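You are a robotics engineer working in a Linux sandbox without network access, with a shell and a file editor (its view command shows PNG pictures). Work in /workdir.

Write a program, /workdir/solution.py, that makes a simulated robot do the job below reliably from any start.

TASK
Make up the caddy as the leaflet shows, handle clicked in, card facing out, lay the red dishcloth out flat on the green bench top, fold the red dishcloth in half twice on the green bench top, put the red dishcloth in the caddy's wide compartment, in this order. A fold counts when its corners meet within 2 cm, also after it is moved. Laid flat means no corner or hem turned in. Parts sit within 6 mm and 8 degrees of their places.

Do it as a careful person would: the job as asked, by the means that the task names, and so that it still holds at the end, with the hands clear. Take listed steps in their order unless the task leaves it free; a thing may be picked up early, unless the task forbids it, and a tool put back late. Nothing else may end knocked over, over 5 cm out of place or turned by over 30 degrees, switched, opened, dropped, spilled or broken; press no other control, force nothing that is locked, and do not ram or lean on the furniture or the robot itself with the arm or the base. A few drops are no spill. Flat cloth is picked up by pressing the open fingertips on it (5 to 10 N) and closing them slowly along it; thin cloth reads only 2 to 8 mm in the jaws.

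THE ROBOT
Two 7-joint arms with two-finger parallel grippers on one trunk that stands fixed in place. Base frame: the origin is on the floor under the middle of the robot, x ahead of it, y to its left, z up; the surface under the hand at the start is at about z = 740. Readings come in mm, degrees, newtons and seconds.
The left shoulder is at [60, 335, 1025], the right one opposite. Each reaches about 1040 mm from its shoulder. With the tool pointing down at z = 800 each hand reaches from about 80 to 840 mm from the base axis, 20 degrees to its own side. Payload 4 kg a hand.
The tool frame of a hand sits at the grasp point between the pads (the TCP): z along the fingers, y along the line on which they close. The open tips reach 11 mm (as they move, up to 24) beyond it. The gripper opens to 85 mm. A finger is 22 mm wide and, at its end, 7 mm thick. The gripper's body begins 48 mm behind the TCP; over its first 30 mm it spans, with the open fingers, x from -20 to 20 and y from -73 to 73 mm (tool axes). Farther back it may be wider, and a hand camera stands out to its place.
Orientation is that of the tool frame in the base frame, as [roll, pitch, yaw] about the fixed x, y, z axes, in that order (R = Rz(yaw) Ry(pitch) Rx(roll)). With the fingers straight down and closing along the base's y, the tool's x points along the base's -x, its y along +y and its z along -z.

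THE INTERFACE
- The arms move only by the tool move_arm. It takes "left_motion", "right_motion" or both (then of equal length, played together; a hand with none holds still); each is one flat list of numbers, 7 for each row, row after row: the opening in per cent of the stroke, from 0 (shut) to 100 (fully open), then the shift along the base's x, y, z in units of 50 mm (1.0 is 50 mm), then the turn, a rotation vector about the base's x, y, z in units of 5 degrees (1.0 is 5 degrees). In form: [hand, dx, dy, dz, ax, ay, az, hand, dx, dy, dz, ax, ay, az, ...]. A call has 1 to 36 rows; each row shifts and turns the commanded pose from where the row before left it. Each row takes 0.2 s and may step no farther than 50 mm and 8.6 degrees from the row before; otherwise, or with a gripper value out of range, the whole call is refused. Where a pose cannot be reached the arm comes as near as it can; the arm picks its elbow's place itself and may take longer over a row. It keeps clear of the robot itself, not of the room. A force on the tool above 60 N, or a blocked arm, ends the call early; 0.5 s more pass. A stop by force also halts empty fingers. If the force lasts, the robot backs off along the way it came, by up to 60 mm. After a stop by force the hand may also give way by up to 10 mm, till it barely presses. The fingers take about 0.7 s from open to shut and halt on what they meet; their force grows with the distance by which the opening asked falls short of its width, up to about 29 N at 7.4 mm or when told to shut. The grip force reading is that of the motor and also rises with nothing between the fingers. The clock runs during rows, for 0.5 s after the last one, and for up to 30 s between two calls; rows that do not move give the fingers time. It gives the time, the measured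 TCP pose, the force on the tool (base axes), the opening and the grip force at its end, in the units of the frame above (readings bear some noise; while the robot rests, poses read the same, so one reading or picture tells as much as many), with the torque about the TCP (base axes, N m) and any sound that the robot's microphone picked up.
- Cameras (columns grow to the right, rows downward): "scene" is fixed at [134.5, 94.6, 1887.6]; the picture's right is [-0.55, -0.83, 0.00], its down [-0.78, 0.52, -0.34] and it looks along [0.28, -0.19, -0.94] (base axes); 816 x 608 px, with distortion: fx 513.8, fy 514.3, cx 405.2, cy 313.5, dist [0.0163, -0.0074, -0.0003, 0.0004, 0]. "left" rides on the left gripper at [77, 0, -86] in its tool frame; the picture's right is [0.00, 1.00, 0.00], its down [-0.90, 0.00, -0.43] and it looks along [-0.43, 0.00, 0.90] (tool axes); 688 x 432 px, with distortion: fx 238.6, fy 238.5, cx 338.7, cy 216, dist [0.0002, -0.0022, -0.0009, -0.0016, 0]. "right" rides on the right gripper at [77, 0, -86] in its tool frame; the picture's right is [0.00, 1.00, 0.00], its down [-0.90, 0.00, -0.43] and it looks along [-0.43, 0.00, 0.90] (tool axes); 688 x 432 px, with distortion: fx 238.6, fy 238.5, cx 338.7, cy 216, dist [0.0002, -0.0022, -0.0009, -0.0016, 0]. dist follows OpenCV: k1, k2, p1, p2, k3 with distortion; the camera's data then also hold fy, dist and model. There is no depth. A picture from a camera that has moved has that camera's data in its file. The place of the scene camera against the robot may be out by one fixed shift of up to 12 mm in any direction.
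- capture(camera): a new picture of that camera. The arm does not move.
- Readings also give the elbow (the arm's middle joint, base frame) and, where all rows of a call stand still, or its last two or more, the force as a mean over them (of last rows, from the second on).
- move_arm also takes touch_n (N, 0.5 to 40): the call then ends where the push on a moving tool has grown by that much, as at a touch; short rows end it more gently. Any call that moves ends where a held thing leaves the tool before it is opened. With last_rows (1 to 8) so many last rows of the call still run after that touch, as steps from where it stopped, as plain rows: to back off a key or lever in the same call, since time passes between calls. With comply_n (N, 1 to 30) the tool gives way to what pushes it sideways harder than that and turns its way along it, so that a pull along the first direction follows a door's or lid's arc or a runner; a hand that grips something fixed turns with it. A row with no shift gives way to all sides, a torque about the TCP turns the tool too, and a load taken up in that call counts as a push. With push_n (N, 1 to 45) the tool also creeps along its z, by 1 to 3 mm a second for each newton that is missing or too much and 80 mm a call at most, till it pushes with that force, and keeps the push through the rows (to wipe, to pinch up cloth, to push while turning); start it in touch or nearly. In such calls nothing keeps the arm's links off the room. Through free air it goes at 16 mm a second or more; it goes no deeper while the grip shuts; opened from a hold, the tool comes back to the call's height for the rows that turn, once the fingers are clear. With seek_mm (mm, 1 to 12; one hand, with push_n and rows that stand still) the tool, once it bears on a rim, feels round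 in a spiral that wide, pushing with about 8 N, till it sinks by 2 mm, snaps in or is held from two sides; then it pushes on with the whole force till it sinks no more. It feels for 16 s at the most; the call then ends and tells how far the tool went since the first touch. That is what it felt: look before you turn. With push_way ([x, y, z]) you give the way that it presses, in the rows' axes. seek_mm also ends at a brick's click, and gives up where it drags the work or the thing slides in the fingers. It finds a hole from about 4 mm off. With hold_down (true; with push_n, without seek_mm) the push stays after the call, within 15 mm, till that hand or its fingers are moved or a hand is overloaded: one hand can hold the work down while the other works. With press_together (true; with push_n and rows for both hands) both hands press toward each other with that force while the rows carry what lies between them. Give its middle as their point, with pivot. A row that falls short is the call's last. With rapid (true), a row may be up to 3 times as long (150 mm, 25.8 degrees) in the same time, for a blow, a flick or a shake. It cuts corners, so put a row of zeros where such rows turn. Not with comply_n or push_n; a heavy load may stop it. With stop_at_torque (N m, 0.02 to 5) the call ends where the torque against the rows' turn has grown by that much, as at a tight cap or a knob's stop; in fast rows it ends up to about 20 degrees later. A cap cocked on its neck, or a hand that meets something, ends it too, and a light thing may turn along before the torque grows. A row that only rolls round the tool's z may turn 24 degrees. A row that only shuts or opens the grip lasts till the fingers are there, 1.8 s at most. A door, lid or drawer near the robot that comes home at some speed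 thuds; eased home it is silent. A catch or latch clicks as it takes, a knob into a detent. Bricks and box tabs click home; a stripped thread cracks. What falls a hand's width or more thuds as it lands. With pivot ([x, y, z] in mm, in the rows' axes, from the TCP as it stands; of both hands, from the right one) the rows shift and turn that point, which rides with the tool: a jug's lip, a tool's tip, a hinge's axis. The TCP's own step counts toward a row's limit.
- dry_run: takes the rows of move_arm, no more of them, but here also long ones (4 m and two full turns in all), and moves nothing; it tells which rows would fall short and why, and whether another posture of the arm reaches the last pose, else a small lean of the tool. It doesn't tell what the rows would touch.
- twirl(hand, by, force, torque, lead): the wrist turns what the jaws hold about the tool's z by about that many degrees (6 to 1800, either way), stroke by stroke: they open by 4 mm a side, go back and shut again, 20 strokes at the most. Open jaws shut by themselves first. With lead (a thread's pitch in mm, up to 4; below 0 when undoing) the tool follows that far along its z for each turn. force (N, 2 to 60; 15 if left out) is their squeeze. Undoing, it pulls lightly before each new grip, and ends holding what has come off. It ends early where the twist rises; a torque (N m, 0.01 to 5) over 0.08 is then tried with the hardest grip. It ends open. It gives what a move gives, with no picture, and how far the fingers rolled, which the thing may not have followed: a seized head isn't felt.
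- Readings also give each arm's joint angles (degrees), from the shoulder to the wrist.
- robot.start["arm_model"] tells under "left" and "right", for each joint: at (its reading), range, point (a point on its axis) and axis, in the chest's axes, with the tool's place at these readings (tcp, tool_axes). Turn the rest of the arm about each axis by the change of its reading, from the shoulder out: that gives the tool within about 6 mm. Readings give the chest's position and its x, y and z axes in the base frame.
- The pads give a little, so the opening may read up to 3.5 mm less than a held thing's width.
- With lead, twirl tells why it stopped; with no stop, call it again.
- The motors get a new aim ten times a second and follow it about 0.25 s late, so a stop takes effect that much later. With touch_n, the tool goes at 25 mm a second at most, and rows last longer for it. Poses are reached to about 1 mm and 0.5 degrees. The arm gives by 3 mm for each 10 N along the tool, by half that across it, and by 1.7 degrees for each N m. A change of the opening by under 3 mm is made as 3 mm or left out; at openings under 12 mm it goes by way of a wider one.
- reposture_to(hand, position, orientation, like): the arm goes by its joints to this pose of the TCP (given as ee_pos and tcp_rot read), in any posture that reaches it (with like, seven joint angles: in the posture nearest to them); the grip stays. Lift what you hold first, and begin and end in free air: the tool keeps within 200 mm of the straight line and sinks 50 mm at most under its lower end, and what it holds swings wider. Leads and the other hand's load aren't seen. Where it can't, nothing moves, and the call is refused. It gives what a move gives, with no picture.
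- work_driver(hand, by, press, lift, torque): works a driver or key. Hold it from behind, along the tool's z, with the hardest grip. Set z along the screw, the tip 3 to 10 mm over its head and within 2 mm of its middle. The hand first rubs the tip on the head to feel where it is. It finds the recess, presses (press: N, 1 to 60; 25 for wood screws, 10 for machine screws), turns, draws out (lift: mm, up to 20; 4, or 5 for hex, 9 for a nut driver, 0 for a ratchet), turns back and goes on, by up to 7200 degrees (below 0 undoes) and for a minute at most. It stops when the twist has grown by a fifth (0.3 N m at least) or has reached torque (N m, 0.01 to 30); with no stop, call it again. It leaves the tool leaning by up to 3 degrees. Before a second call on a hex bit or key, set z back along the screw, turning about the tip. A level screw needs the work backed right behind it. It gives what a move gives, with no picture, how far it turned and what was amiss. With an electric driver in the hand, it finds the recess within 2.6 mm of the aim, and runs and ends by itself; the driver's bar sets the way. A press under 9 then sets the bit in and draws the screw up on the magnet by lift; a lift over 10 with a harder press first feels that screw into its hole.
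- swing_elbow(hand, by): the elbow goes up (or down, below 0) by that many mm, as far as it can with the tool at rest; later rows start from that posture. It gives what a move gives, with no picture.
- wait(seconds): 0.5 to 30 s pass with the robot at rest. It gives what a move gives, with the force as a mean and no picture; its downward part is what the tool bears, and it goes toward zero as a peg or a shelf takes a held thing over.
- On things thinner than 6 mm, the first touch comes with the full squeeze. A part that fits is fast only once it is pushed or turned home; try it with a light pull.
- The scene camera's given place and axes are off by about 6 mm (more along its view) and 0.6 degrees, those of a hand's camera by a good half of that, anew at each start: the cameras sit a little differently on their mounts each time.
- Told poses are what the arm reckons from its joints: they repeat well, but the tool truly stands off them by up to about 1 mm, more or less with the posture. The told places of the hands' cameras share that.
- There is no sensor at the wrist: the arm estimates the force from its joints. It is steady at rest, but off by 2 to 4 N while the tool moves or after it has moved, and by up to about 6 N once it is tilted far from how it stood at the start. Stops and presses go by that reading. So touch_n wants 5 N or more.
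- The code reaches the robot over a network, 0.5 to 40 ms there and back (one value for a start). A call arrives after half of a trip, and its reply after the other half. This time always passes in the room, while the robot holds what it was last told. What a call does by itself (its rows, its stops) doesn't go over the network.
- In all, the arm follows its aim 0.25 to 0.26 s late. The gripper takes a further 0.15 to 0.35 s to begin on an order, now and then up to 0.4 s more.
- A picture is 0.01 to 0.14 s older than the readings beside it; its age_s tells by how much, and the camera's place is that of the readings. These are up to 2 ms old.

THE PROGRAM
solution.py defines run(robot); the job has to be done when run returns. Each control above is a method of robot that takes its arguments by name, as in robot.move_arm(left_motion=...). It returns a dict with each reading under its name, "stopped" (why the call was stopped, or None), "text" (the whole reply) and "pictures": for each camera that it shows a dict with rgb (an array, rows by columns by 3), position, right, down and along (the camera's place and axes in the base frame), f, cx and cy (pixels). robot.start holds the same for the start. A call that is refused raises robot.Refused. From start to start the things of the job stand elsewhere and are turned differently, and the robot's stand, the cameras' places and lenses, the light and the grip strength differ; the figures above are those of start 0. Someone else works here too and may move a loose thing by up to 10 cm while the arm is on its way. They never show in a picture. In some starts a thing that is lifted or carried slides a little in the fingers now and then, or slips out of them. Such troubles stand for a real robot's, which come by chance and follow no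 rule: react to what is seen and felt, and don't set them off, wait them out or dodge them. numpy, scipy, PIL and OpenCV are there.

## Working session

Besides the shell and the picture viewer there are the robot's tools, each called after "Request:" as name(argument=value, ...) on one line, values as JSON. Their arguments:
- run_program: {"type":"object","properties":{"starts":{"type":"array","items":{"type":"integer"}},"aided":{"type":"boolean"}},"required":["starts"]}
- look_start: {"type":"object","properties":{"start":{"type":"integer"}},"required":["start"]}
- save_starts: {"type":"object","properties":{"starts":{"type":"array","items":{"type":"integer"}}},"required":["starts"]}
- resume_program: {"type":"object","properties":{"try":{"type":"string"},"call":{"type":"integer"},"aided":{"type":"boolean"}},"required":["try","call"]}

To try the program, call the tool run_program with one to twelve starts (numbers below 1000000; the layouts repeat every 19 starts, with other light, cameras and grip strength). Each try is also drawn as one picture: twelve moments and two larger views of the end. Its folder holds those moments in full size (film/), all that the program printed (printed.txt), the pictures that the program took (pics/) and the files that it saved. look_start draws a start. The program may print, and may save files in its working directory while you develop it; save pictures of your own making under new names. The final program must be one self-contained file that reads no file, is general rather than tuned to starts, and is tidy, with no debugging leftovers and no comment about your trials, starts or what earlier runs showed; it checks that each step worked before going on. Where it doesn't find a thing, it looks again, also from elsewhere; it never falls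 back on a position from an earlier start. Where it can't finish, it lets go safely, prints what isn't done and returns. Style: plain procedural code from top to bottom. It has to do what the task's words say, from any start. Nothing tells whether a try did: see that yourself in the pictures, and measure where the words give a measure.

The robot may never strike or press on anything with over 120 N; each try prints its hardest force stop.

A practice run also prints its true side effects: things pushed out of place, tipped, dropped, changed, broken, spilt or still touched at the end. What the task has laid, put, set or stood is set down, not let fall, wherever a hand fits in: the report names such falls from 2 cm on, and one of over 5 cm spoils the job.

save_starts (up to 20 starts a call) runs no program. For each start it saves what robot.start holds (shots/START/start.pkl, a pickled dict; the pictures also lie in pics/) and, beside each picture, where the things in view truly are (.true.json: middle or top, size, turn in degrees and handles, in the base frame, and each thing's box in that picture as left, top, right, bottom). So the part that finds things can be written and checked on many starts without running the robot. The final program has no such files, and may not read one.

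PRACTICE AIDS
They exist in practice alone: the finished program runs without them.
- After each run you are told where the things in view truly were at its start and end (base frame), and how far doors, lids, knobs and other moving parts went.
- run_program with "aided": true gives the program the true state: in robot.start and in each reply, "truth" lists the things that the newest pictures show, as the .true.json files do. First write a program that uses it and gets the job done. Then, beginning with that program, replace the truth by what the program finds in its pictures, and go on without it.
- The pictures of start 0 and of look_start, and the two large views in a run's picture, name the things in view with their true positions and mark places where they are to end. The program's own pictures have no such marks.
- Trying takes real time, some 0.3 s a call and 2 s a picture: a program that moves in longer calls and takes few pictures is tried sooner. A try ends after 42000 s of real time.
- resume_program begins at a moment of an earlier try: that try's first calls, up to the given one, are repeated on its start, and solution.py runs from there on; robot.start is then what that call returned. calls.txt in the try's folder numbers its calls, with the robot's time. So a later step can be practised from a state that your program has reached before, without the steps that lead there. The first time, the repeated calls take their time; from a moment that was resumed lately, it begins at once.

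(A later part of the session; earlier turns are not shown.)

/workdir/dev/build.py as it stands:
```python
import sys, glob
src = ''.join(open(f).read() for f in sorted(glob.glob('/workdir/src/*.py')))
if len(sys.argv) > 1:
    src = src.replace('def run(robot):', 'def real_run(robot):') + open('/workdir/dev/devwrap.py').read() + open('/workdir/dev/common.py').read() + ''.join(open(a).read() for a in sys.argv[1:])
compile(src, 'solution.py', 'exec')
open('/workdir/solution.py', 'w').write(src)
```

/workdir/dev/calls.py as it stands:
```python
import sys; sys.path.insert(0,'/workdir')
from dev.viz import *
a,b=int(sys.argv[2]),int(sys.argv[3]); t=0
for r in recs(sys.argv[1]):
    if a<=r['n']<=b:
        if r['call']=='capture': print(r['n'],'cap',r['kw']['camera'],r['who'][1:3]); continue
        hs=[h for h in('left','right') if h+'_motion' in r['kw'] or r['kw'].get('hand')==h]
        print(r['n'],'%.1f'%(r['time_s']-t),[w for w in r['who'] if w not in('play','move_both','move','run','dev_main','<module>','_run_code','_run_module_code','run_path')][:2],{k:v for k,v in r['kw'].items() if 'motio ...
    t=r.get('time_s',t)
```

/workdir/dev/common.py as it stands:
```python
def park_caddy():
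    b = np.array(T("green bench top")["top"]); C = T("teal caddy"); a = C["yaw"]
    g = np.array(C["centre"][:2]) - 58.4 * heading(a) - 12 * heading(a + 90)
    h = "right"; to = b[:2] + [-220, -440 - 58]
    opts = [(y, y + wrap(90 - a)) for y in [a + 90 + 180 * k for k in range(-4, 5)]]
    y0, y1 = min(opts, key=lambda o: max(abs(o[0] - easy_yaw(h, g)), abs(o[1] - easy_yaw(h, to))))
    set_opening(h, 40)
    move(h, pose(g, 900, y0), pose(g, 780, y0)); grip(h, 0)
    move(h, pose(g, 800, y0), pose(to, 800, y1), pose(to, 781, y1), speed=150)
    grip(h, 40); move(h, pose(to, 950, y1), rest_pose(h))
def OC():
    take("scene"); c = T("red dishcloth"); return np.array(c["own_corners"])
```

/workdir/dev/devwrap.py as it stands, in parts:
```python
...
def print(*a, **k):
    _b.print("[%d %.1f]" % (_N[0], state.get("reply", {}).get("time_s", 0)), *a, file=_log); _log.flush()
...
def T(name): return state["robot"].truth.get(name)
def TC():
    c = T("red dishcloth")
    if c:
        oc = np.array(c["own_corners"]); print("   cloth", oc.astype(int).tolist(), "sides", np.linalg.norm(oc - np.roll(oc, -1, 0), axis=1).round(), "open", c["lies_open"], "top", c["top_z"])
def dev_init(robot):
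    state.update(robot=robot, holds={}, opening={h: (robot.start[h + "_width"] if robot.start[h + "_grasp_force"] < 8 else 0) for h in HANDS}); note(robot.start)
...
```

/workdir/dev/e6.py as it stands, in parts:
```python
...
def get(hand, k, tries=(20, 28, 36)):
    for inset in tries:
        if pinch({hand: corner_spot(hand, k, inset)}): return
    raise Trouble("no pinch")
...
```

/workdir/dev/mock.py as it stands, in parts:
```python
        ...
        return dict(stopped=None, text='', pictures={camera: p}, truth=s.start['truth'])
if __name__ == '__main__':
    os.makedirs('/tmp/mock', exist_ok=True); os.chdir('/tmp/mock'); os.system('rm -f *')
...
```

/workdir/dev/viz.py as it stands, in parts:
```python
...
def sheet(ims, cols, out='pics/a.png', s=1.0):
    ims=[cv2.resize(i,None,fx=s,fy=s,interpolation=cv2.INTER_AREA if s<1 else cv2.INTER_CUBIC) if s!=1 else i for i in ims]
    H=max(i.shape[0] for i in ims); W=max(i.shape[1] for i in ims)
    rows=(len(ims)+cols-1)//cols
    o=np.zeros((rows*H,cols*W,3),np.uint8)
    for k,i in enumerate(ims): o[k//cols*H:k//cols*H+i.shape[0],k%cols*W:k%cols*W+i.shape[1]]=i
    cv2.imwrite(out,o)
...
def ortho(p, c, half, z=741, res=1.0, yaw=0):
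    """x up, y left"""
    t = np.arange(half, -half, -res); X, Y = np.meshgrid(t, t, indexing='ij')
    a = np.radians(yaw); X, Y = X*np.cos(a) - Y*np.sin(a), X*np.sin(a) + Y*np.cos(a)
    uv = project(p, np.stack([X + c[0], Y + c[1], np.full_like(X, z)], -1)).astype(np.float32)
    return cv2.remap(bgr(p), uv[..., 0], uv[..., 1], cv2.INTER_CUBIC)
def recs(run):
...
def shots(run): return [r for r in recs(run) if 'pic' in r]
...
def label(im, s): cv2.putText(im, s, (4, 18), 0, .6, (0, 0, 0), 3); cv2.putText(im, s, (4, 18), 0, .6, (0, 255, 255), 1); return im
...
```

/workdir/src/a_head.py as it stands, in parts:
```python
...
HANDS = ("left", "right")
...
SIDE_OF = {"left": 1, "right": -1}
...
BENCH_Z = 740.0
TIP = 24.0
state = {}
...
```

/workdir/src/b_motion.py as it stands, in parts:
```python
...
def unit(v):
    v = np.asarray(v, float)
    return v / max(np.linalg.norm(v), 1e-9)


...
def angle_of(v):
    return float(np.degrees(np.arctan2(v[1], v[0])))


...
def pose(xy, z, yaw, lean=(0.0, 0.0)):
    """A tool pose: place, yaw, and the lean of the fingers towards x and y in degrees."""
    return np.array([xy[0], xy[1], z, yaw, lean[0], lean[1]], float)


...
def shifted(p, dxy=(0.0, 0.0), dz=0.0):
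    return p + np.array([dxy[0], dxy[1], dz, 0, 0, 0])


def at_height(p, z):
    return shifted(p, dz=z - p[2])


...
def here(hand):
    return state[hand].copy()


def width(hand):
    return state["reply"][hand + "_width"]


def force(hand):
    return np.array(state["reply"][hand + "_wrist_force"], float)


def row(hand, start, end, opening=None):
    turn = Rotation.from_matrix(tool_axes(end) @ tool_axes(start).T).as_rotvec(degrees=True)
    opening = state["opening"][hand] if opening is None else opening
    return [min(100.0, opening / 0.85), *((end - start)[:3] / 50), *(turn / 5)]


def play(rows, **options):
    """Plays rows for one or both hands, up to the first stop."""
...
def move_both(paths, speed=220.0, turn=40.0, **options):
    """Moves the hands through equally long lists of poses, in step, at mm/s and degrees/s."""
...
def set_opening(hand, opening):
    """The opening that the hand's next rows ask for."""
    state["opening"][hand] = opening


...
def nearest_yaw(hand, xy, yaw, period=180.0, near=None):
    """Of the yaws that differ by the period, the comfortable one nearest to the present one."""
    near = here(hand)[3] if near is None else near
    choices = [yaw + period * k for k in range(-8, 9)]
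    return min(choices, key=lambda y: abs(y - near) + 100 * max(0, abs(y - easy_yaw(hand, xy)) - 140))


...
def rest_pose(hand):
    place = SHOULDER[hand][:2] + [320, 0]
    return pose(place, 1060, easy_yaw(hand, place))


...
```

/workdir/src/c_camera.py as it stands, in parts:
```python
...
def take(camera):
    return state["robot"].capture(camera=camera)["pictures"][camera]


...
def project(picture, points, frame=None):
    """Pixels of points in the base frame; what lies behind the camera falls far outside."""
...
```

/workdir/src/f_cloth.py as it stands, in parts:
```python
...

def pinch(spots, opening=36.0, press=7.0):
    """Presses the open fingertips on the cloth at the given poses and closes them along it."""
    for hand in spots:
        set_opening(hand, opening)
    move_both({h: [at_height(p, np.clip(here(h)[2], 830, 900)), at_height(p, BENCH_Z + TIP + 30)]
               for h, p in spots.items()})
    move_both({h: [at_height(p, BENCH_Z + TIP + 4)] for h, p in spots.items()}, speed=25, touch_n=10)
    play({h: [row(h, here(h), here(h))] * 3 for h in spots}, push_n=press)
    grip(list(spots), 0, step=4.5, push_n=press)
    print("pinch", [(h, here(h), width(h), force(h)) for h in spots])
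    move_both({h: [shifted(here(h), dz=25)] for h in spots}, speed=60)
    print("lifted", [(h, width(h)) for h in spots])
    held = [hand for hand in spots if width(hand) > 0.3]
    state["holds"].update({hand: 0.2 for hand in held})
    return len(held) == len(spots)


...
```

```bash
cd /workdir; for s in 1 3 6 8 12 14; do echo == $s; grep -v '^ \|Traceback' runs/009_start$s/log.txt | sed 's/array//g' | cut -c1-175 | grep -v lifted; done; python dev/calls.py runs/009_start12 14 16 j;  python dev/calls.py runs/009_start1 8 16
```

```text
== 1
[1 5.2] [15.3, 36.5, -29.5, 56.1, 17.1, 91.1, 140.6] [1.7, 2.3, 3.1, 101.8, -0.1, 76.3, 1.2] [19.3, 1.4, 20.7, 102.6, -0.2, 76.0, 1.8]
[8 23.2] corner [368.6  -7.3] angle 100 [80, 40] blunt 2.2 [1.  0.1]
[8 23.2]    cloth [[432, 108, 742], [371, -2, 750], [437, -30, 765], [591, 84, 741]] sides [126.  73. 193. 161.] open 0.32 top 786.0
[12 36.1] pinch [('left', ([389.1,  -5.9, 766.3, 185.9,   0.1,  -0.2]), 1.6, ([-0.1, -1.9,  7.1]))]
[17 46.1] pinch [('left', ([398.2,  -5. , 767.7, 185.9,   0.1,  -0.2]), 2.4, ([-0.8, -1.4,  6.3]))]
[21 52.7]    cloth [[427, -269, 1003], [412, -231, 1069], [393, -274, 942], [381, -309, 916]] sides [ 78. 135.  45. 106.] open 0.14 top 1174.0
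[24 57.6]    cloth [[388, 58, 745], [375, 118, 748], [401, -46, 743], [433, -100, 741]] sides [ 61. 166.  63. 164.] open 0.25 top 858.0
[24 57.6] corner [ 427.1 -104.9] angle 81 [40, 40] blunt 4.9 [-0.2  1. ]
[28 68.3] pinch [('right', ([425.4, -83.9, 765.7, 279.1,   0.3,   0.4]), 2.4, ([-0.5,  0.5,  6.9]))]
[34 77.6]    cloth [[403, 121, 901], [429, 174, 801], [401, 95, 919], [413, 77, 1142]] sides [116. 145. 224. 245.] open 0.17 top 1167.0
[37 84.8]    cloth [[416, -91, 741], [386, 52, 741], [383, -205, 743], [411, -316, 833]] sides [146. 257. 146. 243.] open 0.42 top 856.0
[37 84.8] corner [383.9  53.4] angle 80 [80, 90] blunt 4.2 [ 0.2 -1. ]
[41 98.1] pinch [('left', ([435.8,  -4.1, 765.8, 232.4,   0.6,   0.1]), 2.9, ([ 0.4, -0.7,  7.7]))]
[44 102.2]    cloth [[218, -24, 837], [261, 73, 956], [218, -94, 804], [249, -246, 1005]] sides [159. 230. 254. 280.] open 0.24 top 1029.0
[48 111.3]    cloth [[374, -19, 741], [491, 93, 741], [341, -88, 742], [539, -246, 774]] sides [162. 235. 255. 283.] open 0.48 top 799.0
[48 111.3] corner [338.  -89.5] angle 87 [190, 70] blunt 3.2 [1.  0.1]
[52 120.8] pinch [('left', ([359.2, -88.4, 765.7, 186.9,   0.2,   0. ]), 1.9, ([ 1.8, -0.5,  7.3]))]
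[55 127.3]    cloth [[299, -190, 770], [280, 31, 800], [331, 55, 1029], [338, -202, 1011]] sides [224. 236. 258. 244.] open 0.14 top 1039.0
[57 131.9]    cloth [[295, -212, 741], [343, 73, 752], [553, 54, 749], [550, -191, 741]] sides [289. 211. 245. 256.] open 0.75 top 763.0
[61 144.4]    cloth [[295, -212, 741], [343, 73, 752], [547, 53, 751], [550, -220, 751]] sides [289. 205. 273. 255.] open 0.83 top 766.0
== 3
[1 5.2] [2.6, 15.6, -28.7, 86.6, 7.5, 79.7, 148.2] [-3.7, 2.0, -2.5, 102.2, -0.1, 75.8, 1.2] [-10.3, 2.2, -9.3, 101.6, 0.1, 76.3, 0.6]
[8 18.7] corner [353.4 -30.7] angle 93 [50, 50] blunt 1.8 [0.7 0.7]
[8 18.7]    cloth [[378, 103, 741], [349, -29, 742], [430, -73, 741], [492, 121, 741]] sides [135.  92. 204. 115.] open 0.35 top 803.0
[12 30.1] pinch [('left', ([367.9, -16.9, 765.7,  45.2,   0.4,  -0.3]), 1.7, ([-1.5, -1.9,  7.5]))]
[16 35.4]    cloth [[464, -208, 889], [406, -177, 1166], [379, -227, 903], [457, -148, 771]] sides [285. 269. 172. 133.] open 0.17 top 1166.0
[19 41.7]    cloth [[323, 3, 741], [407, 217, 853], [399, 32, 747], [459, -46, 755]] sides [256. 213.  99. 145.] open 0.42 top 853.0
[19 41.7] corner [475.4 -62.2] angle 127 [50, 40] blunt 2.6 [0.1 1. ]
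[23 52.7] pinch [('right', ([477.3, -41.4, 766. , 266.9,   0.6,   0.2]), 2.1, ([0.3, 0.5, 8.5]))]
[29 62.4]    cloth [[460, 183, 1028], [362, 274, 861], [375, 214, 866], [418, 184, 1062]] sides [214.  62. 203.  54.] open 0.15 top 1172.0
[32 67.8]    cloth [[414, -151, 741], [338, 68, 742], [410, 26, 742], [396, -187, 755]] sides [232.  83. 214.  43.] open 0.35 top 856.0
[32 67.8] corner [340.7  69. ] angle 86 [40, 80] blunt 2.3 [ 0.9 -0.5]
[36 82.0] pinch [('left', ([408.1,  71.3, 765.5, 104.5,   0.1,   0. ]), 2.7, ([-0.4, -1.2,  5.6]))]
[39 85.9]    cloth [[245, -78, 874], [226, 169, 962], [268, 111, 818], [252, -147, 912]] sides [263. 161. 275.  79.] open 0.12 top 1031.0
[43 94.2]    cloth [[415, -84, 742], [513, 173, 744], [369, 109, 741], [461, -153, 752]] sides [275. 158. 278.  84.] open 0.54 top 798.0
[43 94.2] corner [371.5 110.6] angle 84 [250, 120] blunt 2.6 [ 0.9 -0.5]
[47 108.6] pinch [('left', ([390.3,  99.6, 765.6, 150.6,   0.1,   0.3]), 2.7, ([-1.4,  2.3,  7.9]))]
[50 113.6]    cloth [[324, -10, 915], [338, 151, 900], [339, 164, 1032], [324, -74, 924]] sides [162. 133. 262.  65.] open 0.17 top 1037.0
[52 119.7]    cloth [[431, -20, 741], [407, 155, 745], [560, 163, 750], [447, -75, 752]] sides [177. 153. 263.  58.] open 0.34 top 773.0
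[56 132.6]    cloth [[432, -18, 741], [407, 155, 745], [553, 169, 745], [443, -72, 752]] sides [175. 147. 265.  56.] open 0.36 top 771.0
== 6
[1 5.2] [9.0, 19.7, -27.3, 83.0, 9.0, 79.4, 143.4] [0.2, 2.2, 1.4, 101.7, -0.2, 76.3, 1.1] [-35.9, 3.7, -36.5, 101.1, 2.2, 75.9, -1.5]
[8 21.4] corner [408.3 -21.4] angle 126 [80, 40] blunt 4.9 [0.6 0.8]
[8 21.4]    cloth [[385, 143, 741], [371, 28, 756], [403, -5, 752], [533, 85, 741]] sides [117.  46. 158. 159.] open 0.27 top 806.0
[12 36.1] pinch [('left', ([421.7,  -6.8, 766.2,  53.9,   0.2,  -0.3]), 3.6, ([ 0.8, -0.4,  6.8]))]
[16 42.2]    cloth [[397, -194, 850], [433, -121, 1051], [409, -167, 1159], [424, -169, 922]] sides [217. 120. 237.  81.] open 0.11 top 1179.0
[19 49.2]    cloth [[346, -1, 749], [422, 221, 747], [404, 228, 846], [434, 159, 780]] sides [235. 101. 100. 185.] open 0.32 top 877.0
[19 49.2] corner [315.    5.7] angle 81 [30, 150] blunt 8.0 [0.6 0.8]
[23 64.1] pinch [('right', ([327.4,  23.9, 765.8, 234.2,   0.4,   0.1]), 4.4, ([-0.7,  0.4,  6.3]))]
[29 73.7]    cloth [[416, 194, 1140], [452, 191, 922], [386, 249, 804], [377, 182, 948]] sides [221. 147. 159. 196.] open 0.11 top 1173.0
[32 79.7]    cloth [[411, -207, 832], [473, 4, 741], [342, 117, 759], [428, -75, 741]] sides [238. 174. 211. 161.] open 0.37 top 860.0
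[32 79.7] corner [342.3 120. ] angle 90 [60, 90] blunt 5.6 [-0.3 -1. ]
[36 93.7] pinch [('left', ([367.8,  46. , 766.8, 209.8,   0.4,  -0.1]), 3.2, ([ 0.9, -0.7,  6.3]))]
[39 97.5]    cloth [[251, -135, 1002], [273, 124, 915], [291, 199, 969], [266, 46, 850]] sides [274.  94. 195. 237.] open 0.23 top 1029.0
[43 106.0]    cloth [[537, -136, 772], [481, 120, 741], [541, 229, 754], [390, 48, 741]] sides [264. 125. 236. 238.] open 0.44 top 800.0
[43 106.0] corner [388.1  47. ] angle 98 [50, 120] blunt 2.3 [ 1.  -0.1]
[47 114.9] pinch [('left', ([409.5,  43.7, 765.6, 172.2,   0.4,  -0.5]), 0.0, ([-0.6, -0.7,  6.7]))]
[52 128.5] pinch [('left', ([416.6,  42. , 765.7, 172.1,   0.5,  -0.1]), 2.4, ([-1.1,  0.2,  7.6]))]
[55 134.3]    cloth [[329, -106, 1008], [341, -60, 794], [322, 156, 786], [334, 149, 1005]] sides [219. 217. 219. 255.] open 0.12 top 1040.0
[57 139.3]    cloth [[537, -120, 741], [286, -94, 746], [322, 200, 748], [534, 154, 743]] sides [252. 296. 217. 274.] open 0.8 top 756.0
[61 149.5]    cloth [[561, -123, 758], [288, -94, 747], [320, 200, 749], [522, 153, 743]] sides [275. 296. 207. 279.] open 0.86 top 765.0
== 8
[1 5.2] [-24.5, 32.9, -64.3, 83.3, 29.6, 82.1, 139.9] [-28.4, 3.0, -28.5, 101.4, 1.4, 75.9, -0.3] [-9.1, 2.3, -8.1, 101.6, 0.3, 76.2, 0.8]
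[8 20.6] corner [501.4  37.1] angle 65 [30, 50] blunt 5.1 [0.3 0.9]
[8 20.6]    cloth [[515, 171, 741], [501, 42, 747], [553, 1, 741], [657, 165, 741]] sides [130.  66. 194. 142.] open 0.31 top 801.0
[12 31.2] pinch [('left', ([509.5,  54.8, 765.4,  71.1,   0.2,   0.2]), 2.0, ([0.6, 0.6, 7. ]))]
[16 36.7]    cloth [[516, -134, 897], [510, -132, 1165], [567, -150, 938], [435, -147, 804]] sides [268. 235. 188. 124.] open 0.17 top 1173.0
[19 43.1]    cloth [[495, 111, 742], [505, 263, 850], [564, 130, 744], [463, 22, 742]] sides [187. 180. 148.  95.] open 0.33 top 867.0
[19 43.1] corner [464.4  25.7] angle 94 [50, 70] blunt 2.3 [-0.4  0.9]
[23 54.2] pinch [('right', ([457.8,  45.4, 766.7, 290.9,   0.1,   0.3]), 2.0, ([ 0.1, -1.7,  7.9]))]
[29 64.5]    cloth [[529, 230, 1000], [501, 314, 845], [522, 261, 880], [476, 235, 1090]] sides [179.  67. 217. 105.] open 0.15 top 1168.0
[32 71.1]    cloth [[481, -54, 741], [452, 150, 747], [562, 55, 743], [466, -155, 764]] sides [206. 145. 232. 105.] open 0.33 top 850.0
[32 71.1] corner [447.  151.2] angle 80 [50, 150] blunt 2.4 [ 0. -1.]
[36 84.4] pinch [('left', ([510.5,  56.9, 766.6, 220.8,   0.3,  -0. ]), 6.4, ([ 1.8, -0.3,  7.1]))]
[39 87.9]    cloth [[349, 67, 900], [344, 186, 920], [270, 85, 792], [319, -88, 936]] sides [121. 179. 230. 162.] open 0.24 top 1027.0
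[43 94.7]    cloth [[555, 50, 741], [597, 220, 746], [398, 71, 745], [623, -120, 743]] sides [175. 249. 295. 183.] open 0.61 top 793.0
[43 94.7] corner [395.3  70.5] angle 82 [150, 250] blunt 3.1 [ 1.  -0.1]
[47 103.0] pinch [('left', ([416.7,  68.3, 765.4, 174.6,   0.5,   0.1]), 2.3, ([2.6, 1.1, 8.1]))]
[50 108.7]    cloth [[420, -118, 864], [454, 140, 779], [437, 199, 1035], [407, -57, 929]] sides [274. 263. 279.  90.] open 0.16 top 1036.0
[52 113.4]    cloth [[490, -133, 741], [385, 144, 741], [657, 199, 754], [545, -49, 742]] sides [296. 278. 272. 100.] open 0.69 top 768.0
[56 120.6]    cloth [[481, -133, 741], [384, 143, 741], [637, 221, 756], [541, -51, 742]] sides [293. 265. 289. 102.] open 0.72 top 761.0
== 12
[2 10.7] [133.6, -44.3, 78.6, 88.4, 44.0, 99.1, 129.3] [98.7, -2.4, 99.8, 103.3, 2.6, 76.4, 0.4] [-0.5, 2.0, 0.7, 102.0, 0.1, 75.9, 1.1]
[9 22.5] corner [498.2  51.7] angle 89 [110, 30] blunt 1.8 [0.5 0.9]
[9 22.5]    cloth [[497, 221, 741], [464, 87, 745], [496, 60, 761], [634, 224, 741]] sides [138.  45. 215. 137.] open 0.32 top 800.0
[13 36.9] pinch [('left', ([508.7,  69.1, 766.2, 238.7,   0.2,  -0. ]), 2.7, ([0. , 2.3, 7. ]))]
<run_path>.Trouble: the left arm did not get where it was sent

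== 14
[1 5.2] [-2.0, 17.4, -36.6, 85.9, 10.4, 80.2, 145.0] [-8.6, 2.2, -7.8, 101.6, 0.2, 75.9, 0.4] [-38.0, 4.0, -39.2, 101.0, 2.6, 75.8, -2.0]
[8 16.4] corner [386.6 -14.4] angle 92 [70, 60] blunt 2.2 [0.8 0.6]
[8 16.4]    cloth [[427, 140, 741], [391, -12, 743], [462, -36, 753], [556, 111, 741]] sides [156.  76. 175. 132.] open 0.32 top 794.0
[12 29.6] pinch [('left', ([404.9,  -4.3, 765.3, 215.3,   0.8,  -0.3]), 0.0, ([0.7, 0.8, 7.2]))]
[17 37.5] pinch [('left', ([410.1,   0.5, 765.1, 215.3,   0.4,  -0.2]), 0.0, ([-2.1,  0.5,  6.8]))]
[22 45.6] pinch [('left', ([416.1,   5.9, 765.4, 215.3,   0.3,  -0.1]), 1.7, ([-2. , -1.2,  6.3]))]
[25 47.9] STOP stopped in row 18 (left hand): the held thing left the tool; the commanded pose is now the measured one
<run_path>.Slipped: the left hand lost its hold

14 1.9 ['pinch', 'get'] {} l n3 [508.9, 68.2, 787.3] w2.7 F[0.5, 0.1, 0.8] j[175, -63, 116, 92, 61, 66, -133] 
15 1.6 ['trail'] {} r n1 [379.8, -335.2, 1060.3] w84.8 F[-0.5, 1.0, -0.1] j[-14, 2, -14, 102, 1, 76, 0] 
16 2.3 ['trail'] {} l n24 [493.0, 39.9, 1018.2] w2.7 F[0.6, 1.0, 1.1] j[176, -52, 95, 75, 52, 94, -105]  left hand out of reach, approached as far as the arm can: row 9 (row 9: joint 1 at its end (1 is at the shoulder); short by 14.0 mm and 8.0 degrees)
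8 cap left ['dev_main', 'run']
9 1.8 ['pinch', 'get'] {} l n6 [388.7, -4.8, 793.9] w36.0 F[2.6, -0.3, 1.0] j 
10 1.7 ['pinch', 'get'] {'touch_n': 10} l n6 [388.4, -5.7, 768.5] w36.0 F[0.6, 1.6, 0.4] j 
11 1.1 ['pinch', 'get'] {'push_n': 7.0} l n3 [388.6, -6.3, 764.9] w36.8 F[-0.9, 2.0, 9.5] j 
12 8.3 ['grip', 'pinch'] {'push_n': 7.0} l n8 [389.1, -5.9, 766.3] w1.6 F[-0.1, -1.9, 7.1] j 
13 1.7 ['pinch', 'get'] {} l n3 [388.3, -5.8, 788.5] w0.0 F[0.7, -1.1, -0.7] j 
14 1.4 ['pinch', 'get'] {} l n2 [396.1, -4.3, 794.0] w36.0 F[1.3, 0.5, 2.0] j 
15 1.7 ['pinch', 'get'] {'touch_n': 10} l n6 [397.9, -4.2, 768.4] w36.0 F[0.9, 0.4, 2.1] j 
16 1.1 ['pinch', 'get'] {'push_n': 7.0} l n3 [397.8, -4.4, 767.2] w36.0 F[1.3, -2.3, 5.4] j 
```

```bash
cd /workdir; cat > dev/cl.py <<'E'
"""sheet of plan views of the hand pictures with true corners: cl.py run... """
import sys; sys.path.insert(0,'/workdir')
from dev.viz import *
def cloth_view(r, half=230, res=1.25):
    p=pic(r); c=tr(r,'red dishcloth')
    if not c: return label(cv2.resize(bgr(p),(int(2*half/res),)*2),str(r['n']))
    oc=np.array(c['own_corners']); m=np.array(c['centre']); im=ortho(p,m,half,res=res)
    for i,q in enumerate(oc):
        u=(int((m[1]+half-q[1])/res),int((m[0]+half-q[0])/res)); cv2.circle(im,u,3,(255,0,0),1); cv2.putText(im,'%d:%d'%(i,q[2]-740),(u[0]+4,u[1]-4),0,.4,(255,0,0),1)
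    return label(im,'%s %d %.2f'%(r['file'].split('/')[-2][4:],r['n'],c['lies_open']))
if __name__=='__main__':
    cols=int(sys.argv[1]); ims=[]
    for run in sys.argv[2:]:
        a=[cloth_view(r) for r in shots(run) if r['kw']['camera']!='scene']
        ims+=a+[a[0]*0]*(-len(a)%cols)
    sheet(ims,cols)
E
python dev/cl.py 5 runs/009_start{1,3,6,8}
```

```text
(no output)
```

View /workdir/pics/a.png

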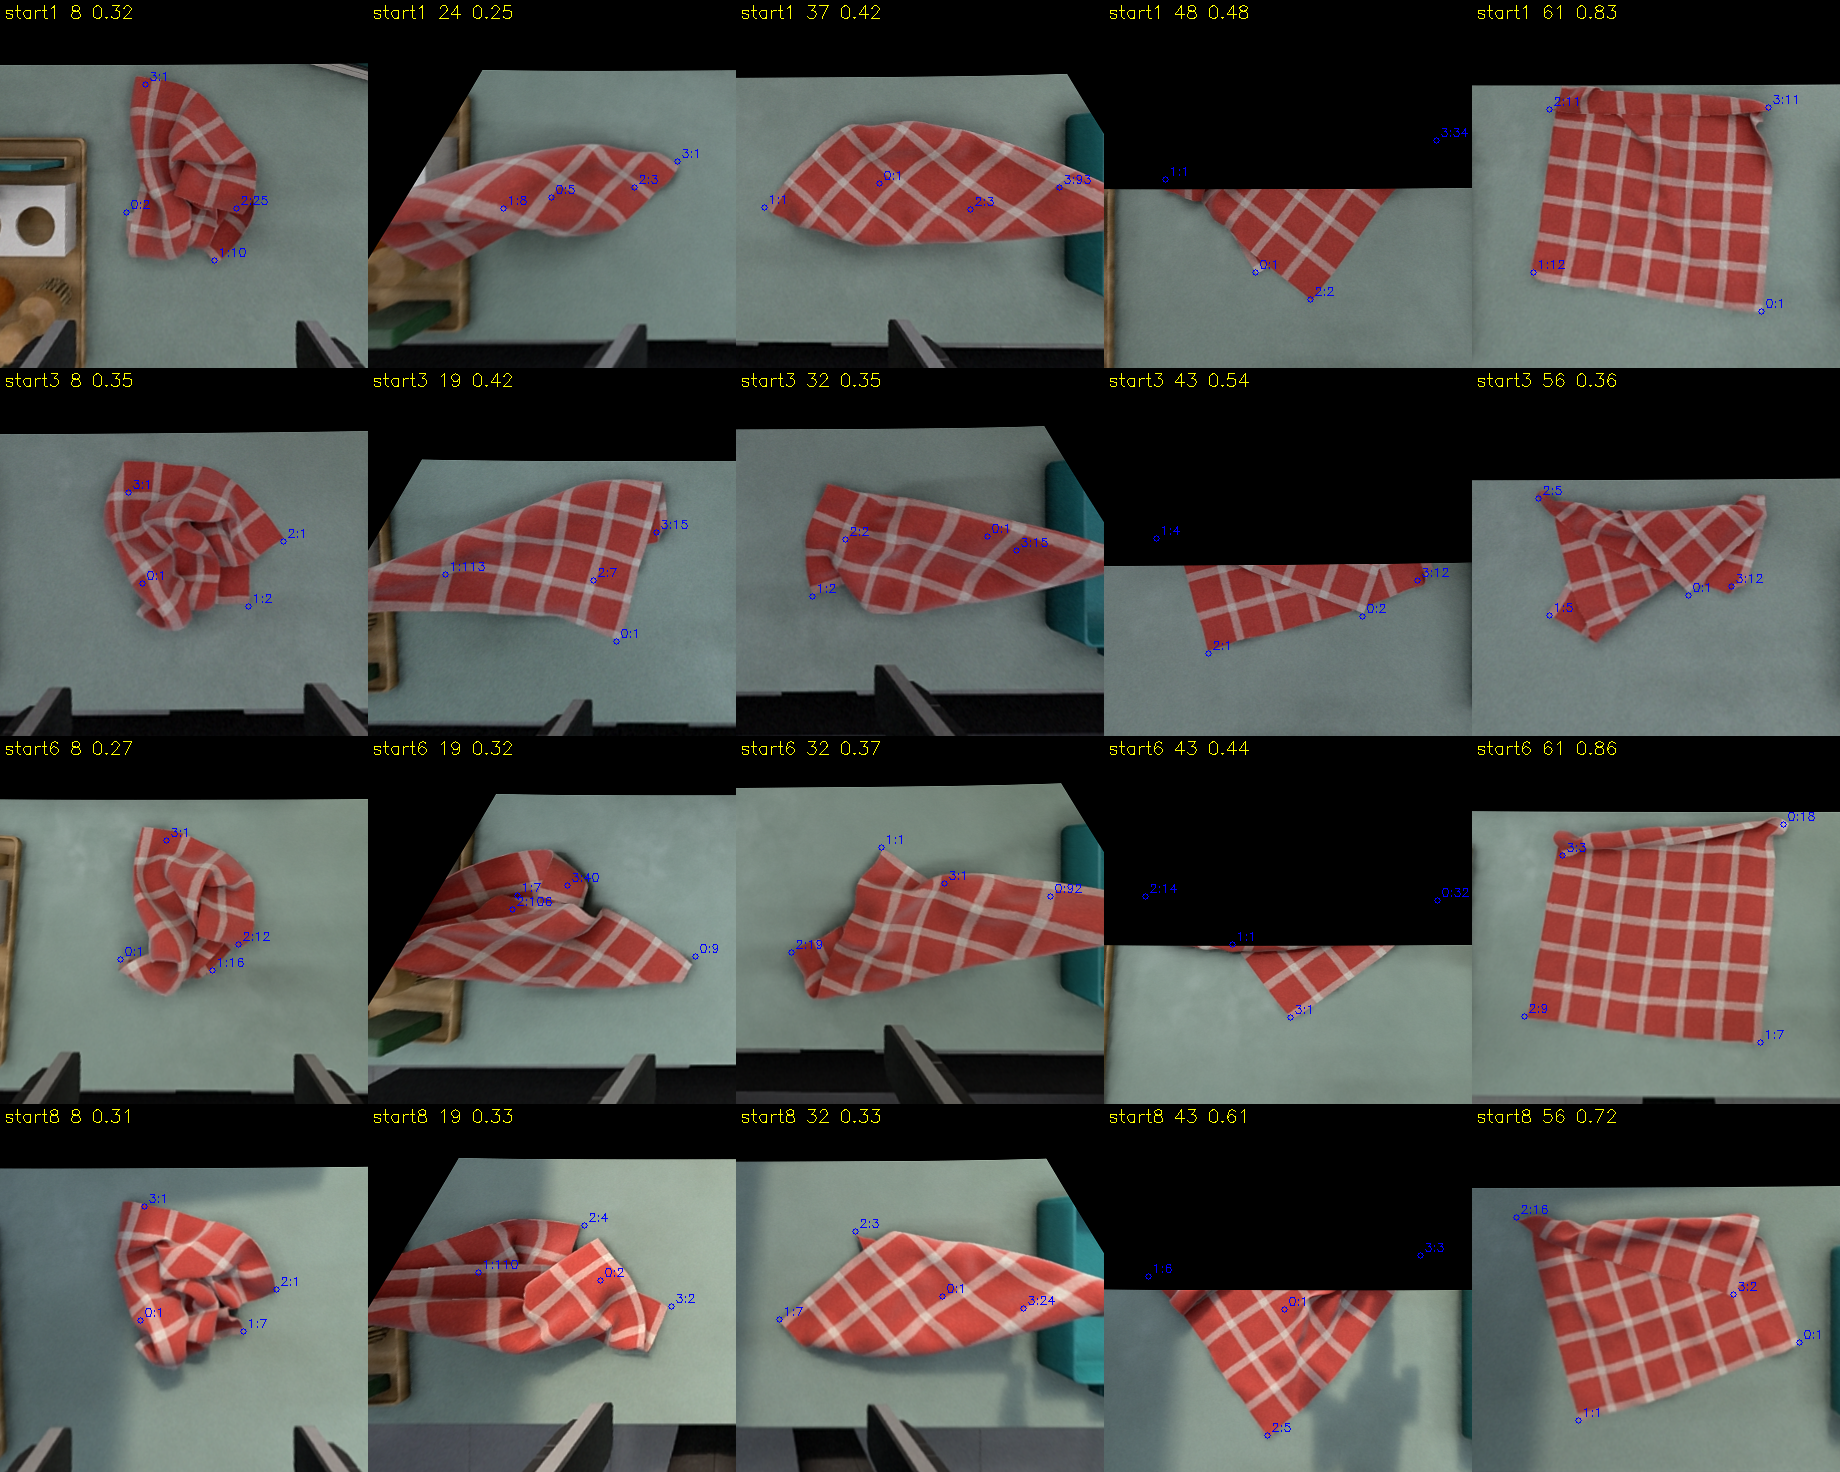

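```bash
cd /workdir
python - <<'E'
import sys; sys.path.insert(0,'/workdir')
from dev.viz import *
R=recs('runs/009_start6'); w=R[0]['wall']; t=R[0]['time_s']; o=[]
for r in R[1:]:
    o.append('%d %s %.1f/%.0f'%(r['n'],r['who'][1][:5] if r['call']!='capture' else 'cap',r.get('time_s',t)-t,r['wall']-w)); w=r['wall']; t=r.get('time_s',t)
print(' | '.join(o), w-R[0]['wall'])
print(recs('runs/009_start12')[1]['text'][-700:])
ims=[]
for s in (1,3,6,8):
    for r in shots(f'runs/009_start{s}'):
        if r['kw']['camera']=='scene':
            p=pic(r); c=tr(r,'red dishcloth'); u=project(p,c['centre']).astype(int); im=cv2.copyMakeBorder(bgr(p),120,120,120,120,0)
            ims.append(label(im[u[1]:u[1]+240,u[0]:u[0]+240].copy(),'%d %d'%(s,r['n'])))
sheet(ims,5,s=1.4)
E
python -c "import mujoco" ; pip list 2>/dev/null | head -30
```

```text
2 move_ 4.8/8 | 3 grip 1.3/2 | 4 move_ 4.5/11 | 5 grip 1.3/2 | 6 move_ 2.3/4 | 7 move_ 2.0/3 | 8 cap 0.0/1 | 9 move_ 4.5/7 | 10 move_ 1.7/8 | 11 pinch 1.2/8 | 12 grip 7.3/64 | 13 move_ 1.1/10 | 14 move_ 1.6/11 | 15 move_ 3.4/27 | 16 cap 0.0/1 | 17 move_ 4.3/28 | 18 move_ 2.7/18 | 19 cap 0.0/1 | 20 move_ 3.4/24 | 21 move_ 1.7/17 | 22 pinch 1.1/9 | 23 grip 8.7/89 | 24 move_ 1.1/13 | 25 grip 1.5/14 | 26 move_ 0.9/8 | 27 move_ 3.1/24 | 28 move_ 3.0/26 | 29 cap 0.0/1 | 30 move_ 3.5/24 | 31 move_ 2.5/15 | 32 cap 0.0/1 | 33 move_ 2.7/16 | 34 move_ 1.7/11 | 35 pinch 1.1/7 | 36 grip 8.5/110 | 37 move_ 1.3/15 | 38 move_ 2.5/24 | 39 cap 0.0/1 | 40 move_ 3.9/36 | 41 grip 1.5/11 | 42 move_ 3.1/25 | 43 cap 0.0/1 | 44 move_ 1.8/12 | 45 move_ 1.5/9 | 46 pinch 1.1/9 | 47 grip 4.5/34 | 48 move_ 1.3/9 | 49 move_ 1.0/10 | 50 move_ 1.7/12 | 51 pinch 1.1/11 | 52 grip 8.5/82 | 53 move_ 1.7/18 | 54 move_ 4.1/41 | 55 cap 0.0/1 | 56 move_ 5.0/39 | 57 cap 0.0/1 |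 58 grip 4.2/30 | 59 move_ 1.8/9 | 60 move_ 4.2/7 | 61 cap 0.0/1 1072.728087902069
time_s: 10.7
left_ee_pos: [379.0, 336.2, 1061.7]
left_tcp_rot: [-179.8, 0.1, 0.1]
left_wrist_force: [0.3, 0.8, 1.8]
left_moment: [-0.06, 0.06, 0.16]
left_width: 85.2
left_grasp_force: 0.0
left_joint angles: [98.7, -2.4, 99.8, 103.3, 2.6, 76.4, 0.4]
left_elbow: [74.2, 339.0, 1444.8]
right_ee_pos: [380.5, -335.6, 1059.9]
right_tcp_rot: [179.8, -0.2, -0.1]
right_wrist_force: [-0.5, -0.8, 0.3]
right_moment: [0.19, -0.09, 0.08]
right_width: 85.2
right_grasp_force: 0.1
right_joint angles: [-0.5, 2.0, 0.7, 102.0, 0.1, 75.9, 1.1]
right_elbow: [74.1, -336.0, 1445.1]
chest position: [-0.0, 0.1, 1024.7]
chest axes: [[1.0, 0.0, 0.0], [0.0, 1.0, 0.0], [0.0, 0.0, 1.0]]
```

View /workdir/pics/a.png

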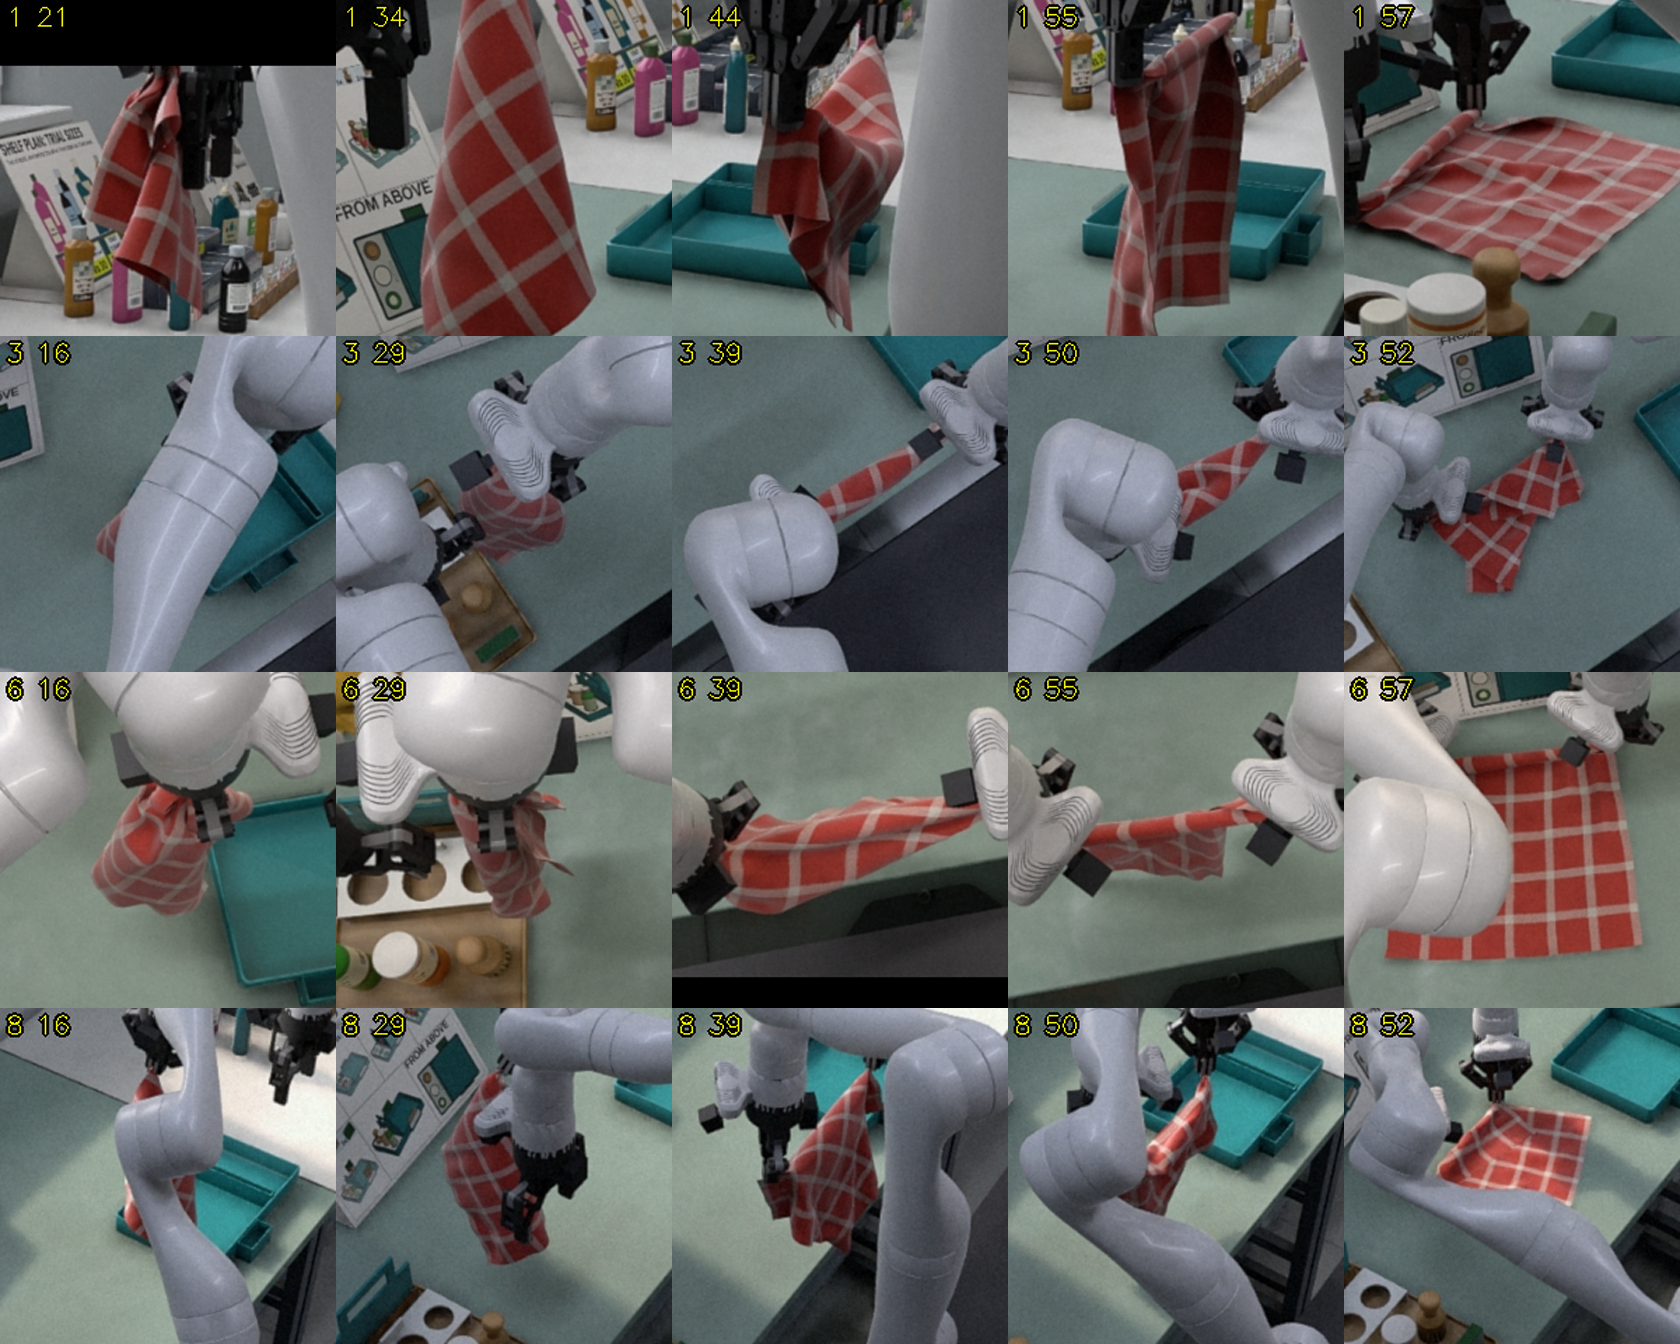

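```bash
cd /workdir; python - <<'E'
s=open('src/f_cloth.py').read()
a=s.index('def pinch(')
s=s[:a]+'''def slide_fingers(hands, opening, drifts=None, **options):
    """Opens or shuts the fingers slowly while each hand drifts by a level step."""
    count = max(1, int(abs(state["opening"][hands[0]] - opening) / 4))
    plan = {}
    for hand in hands:
        step = np.array((drifts or {}).get(hand, (0.3, 0.0))) / count
        plan[hand] = [row(hand, here(hand), shifted(here(hand), step), w)
                      for w in np.linspace(state["opening"][hand], opening, count + 1)[1:]]
        plan[hand] += [row(hand, here(hand), here(hand), opening)] * 2
        set_opening(hand, opening)
        state["holds"].pop(hand, None)
    play(plan, **options)


def pinch(spots, opening=36.0, press=7.0, drifts=None):
    """Presses the open fingertips on the cloth at the given poses and closes them along it."""
    for hand in spots:
        set_opening(hand, opening)
    move_both({h: [at_height(p, np.clip(here(h)[2], 830, 900)), at_height(p, BENCH_Z + TIP + 22)]
               for h, p in spots.items()})
    move_both({h: [at_height(p, BENCH_Z + TIP + 4)] for h, p in spots.items()}, speed=25, touch_n=10)
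    play({h: [row(h, here(h), here(h))] * 3 for h in spots}, push_n=press)
    slide_fingers(list(spots), 0, drifts, push_n=press)
    print("pinch", [(h, here(h)[:3], width(h), force(h)) for h in spots])
    move_both({h: [shifted(here(h), dz=25)] for h in spots}, speed=60)
    print("lifted", [(h, width(h)) for h in spots])
    held = [hand for hand in spots if width(hand) > 0.3]
    state["holds"].update({hand: 0.2 for hand in held})
    return len(held) == len(spots)


def let_go(hands, opening=36.0, drifts=None, **options):
    slide_fingers(list(hands), opening, drifts, **options)
    move_both({h: [shifted(here(h), dz=70)] for h in hands}, speed=150)
'''
open('src/f_cloth.py','w').write(s)
E
cat >> dev/common.py <<'E'
def overview(xy):
    set_opening("left", 85)
    move_both({"right": [rest_pose("right")], "left": [pose(np.array(xy[:2]) + [0, 20], 1030, 180)]})
    take("left"); TC(); return np.array(T("red dishcloth")["own_corners"])[:, :2]
E
cat > dev/e7.py <<'E'
def edge_spots(l, r, into, kind):
    e = unit(l - r); n = np.array([-e[1], e[0]]); n *= np.sign(n @ into)
    a, d, yaw = (13, 20, angle_of(e)) if kind == "X" else (22, 12, angle_of(n))
    S = {"left": l - a * e + d * n, "right": r + a * e + d * n}
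    spots = {h: pose(s, 0, nearest_yaw(h, s, yaw, near=(180 if kind == "Y" else 180 + 90 * SIDE_OF[h]))) for h, s in S.items()}
    drifts = None if kind == "X" else {"left": -14 * e, "right": 14 * e}
    return spots, drifts
def dev_main(robot):
    dev_init(robot)
    take("scene"); take("left")
    oc = np.array(T("red dishcloth")["own_corners"])[:, :2]
    kind = "X" if oc[:, 1].mean() < -30 else "Y"; front = 225; y0 = -80 if kind == "X" else 20
    near = oc[np.argsort(oc[:, 0])[:2]]; r, l = near[np.argsort(near[:, 1])]
    spots, drifts = edge_spots(l, r, np.array([1., 0]), kind)
    if not pinch(spots, 28, drifts=drifts): return
    take("left"); take("right")
    span = np.linalg.norm((here("left") - here("right"))[:2]); print("span", span)
    yaws = {h: 90 * round(here(h)[3] / 90) for h in HANDS}
    P = lambda x, z: {h: pose([x, y0 + SIDE_OF[h] * span / 2], z, yaws[h]) for h in HANDS}
    legs = [P(front + 230, 980), P(front + 350, 1065), P(front + 70, 790), P(front + 45, 768)]
    move_both({h: [l[h] for l in legs[:2]] for h in HANDS}); take("scene"); TC()
    move_both({h: [l[h] for l in legs[2:]] for h in HANDS}, speed=170); take("left"); take("right"); TC()
    let_go(HANDS, 30, {"left": (0, 14), "right": (0, -14)} if kind == "Y" else None); take("left"); take("right")
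    oc = overview([front + 180, y0])
    near = oc[np.argsort(oc[:, 0])[:2]]; r, l = near[np.argsort(near[:, 1])]
    far = oc[np.argsort(oc[:, 0])[2:]]; fr, fl = far[np.argsort(far[:, 1])]
    spots, drifts = edge_spots(l, r, np.array([1., 0]), kind)
    if not pinch(spots, 28, drifts=drifts): return
    a = {h: here(h) for h in HANDS}; D = {"left": fl - l, "right": fr - r}; D = {h: d - unit(d) * 15 for h, d in D.items()}
    move_both({h: [at_height(shifted(a[h], D[h] * s), z) for s, z in ((.15, 830), (.5, 865), (.85, 825), (1, 772))] for h in HANDS}, speed=150)
    take("left"); take("right"); TC()
    let_go(HANDS, 30, {"left": (0, 14), "right": (0, -14)} if kind == "Y" else None); take("left"); take("right")
    oc = overview([front + 250, y0])
E
python dev/build.py dev/e7.py; python dev/mock.py 6 3
```

```text
[25 31.9] lifted [('left', 2.5), ('right', 2.5)]
[28 34.4]    cloth [[385, 143, 741], [371, 28, 756], [403, -5, 752], [533, 85, 741]] sides [117.  46. 158. 159.] open 0.27 top 806.0
[34 40.3]    cloth [[385, 143, 741], [371, 28, 756], [403, -5, 752], [533, 85, 741]] sides [117.  46. 158. 159.] open 0.27 top 806.0
sim time 40.300000000000004
/workdir/dev/mock.py:47: RuntimeWarning: invalid value encountered in cast
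  cv2.fillPoly(im, [project(p, q).astype(np.int32)], (200, 70, 70)); p['rgb'] = im
```

Request:
resume_program(try="runs/009_start6", call=61, aided=true)

```text
start 6: the program ran to its end; ended at 160 s after 8 calls; force stops 0; side effects: dishcloth is still touched; picture: runs/010_start6/film.png
truly, at the start (base frame, mm): teal caddy middle [437.0, -378.0, 760.0], turned -128.0 degrees; white caddy insert middle [452.0, 388.0, 771.0], turned -4.0 degrees; dish gel bottle middle [357.0, 467.0, 810.0], turned -94.0 degrees; scouring powder tub middle [352.0, 395.0, 796.0], turned -94.0 degrees; pot brush middle [347.0, 323.0, 790.0], turned -94.0 degrees; combo price card middle [289.0, 450.0, 773.0], turned -94.0 degrees; green scouring pad middle [280.0, 338.0, 771.0], turned -94.0 degrees; teal caddy handle middle [517.0, 383.0, 811.0], turned -4.0 degrees; red dishcloth middle [434.0, 63.0, 759.0], its own corners [[385.0, 143.0, 741.0], [371.0, 28.0, 756.0], [403.0, -5.0, 752.0], [533.0, 85.0, 741.0]], 27% lying open; green bench top top [620.0, 65.0, 740.0], turned 90.0 degrees; caddy's wide compartment top [397.0, -410.0, 744.0], turned -128.0 degrees; caddy leaflet middle [694.0, 124.0, 873.0], turned -89.0 degrees; caddy parts tray middle [402.0, 391.0, 755.0], turned -94.0 degrees
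truly, at the end (base frame, mm): teal caddy middle [388.0, -375.0, 760.0], turned 90.0 degrees; white caddy insert middle [452.0, 388.0, 771.0], turned -4.0 degrees; dish gel bottle middle [357.0, 467.0, 810.0], turned -94.0 degrees; scouring powder tub middle [352.0, 395.0, 796.0], turned -94.0 degrees; pot brush middle [347.0, 323.0, 790.0], turned -94.0 degrees; combo price card middle [289.0, 450.0, 773.0], turned -94.0 degrees; green scouring pad middle [280.0, 338.0, 771.0], turned -94.0 degrees; teal caddy handle middle [517.0, 383.0, 811.0], turned -4.0 degrees; red dishcloth middle [440.0, 35.0, 744.0], its own corners [[565.0, -129.0, 750.0], [309.0, -76.0, 755.0], [318.0, 193.0, 747.0], [516.0, 140.0, 742.0]], 87% lying open; green bench top top [620.0, 65.0, 740.0], turned 90.0 degrees; caddy's wide compartment top [399.0, -325.0, 744.0], turned 90.0 degrees; caddy parts tray middle [402.0, 391.0, 755.0], turned -94.0 degrees; caddy leaflet middle [694.0, 124.0, 873.0], turned -89.0 degrees
```

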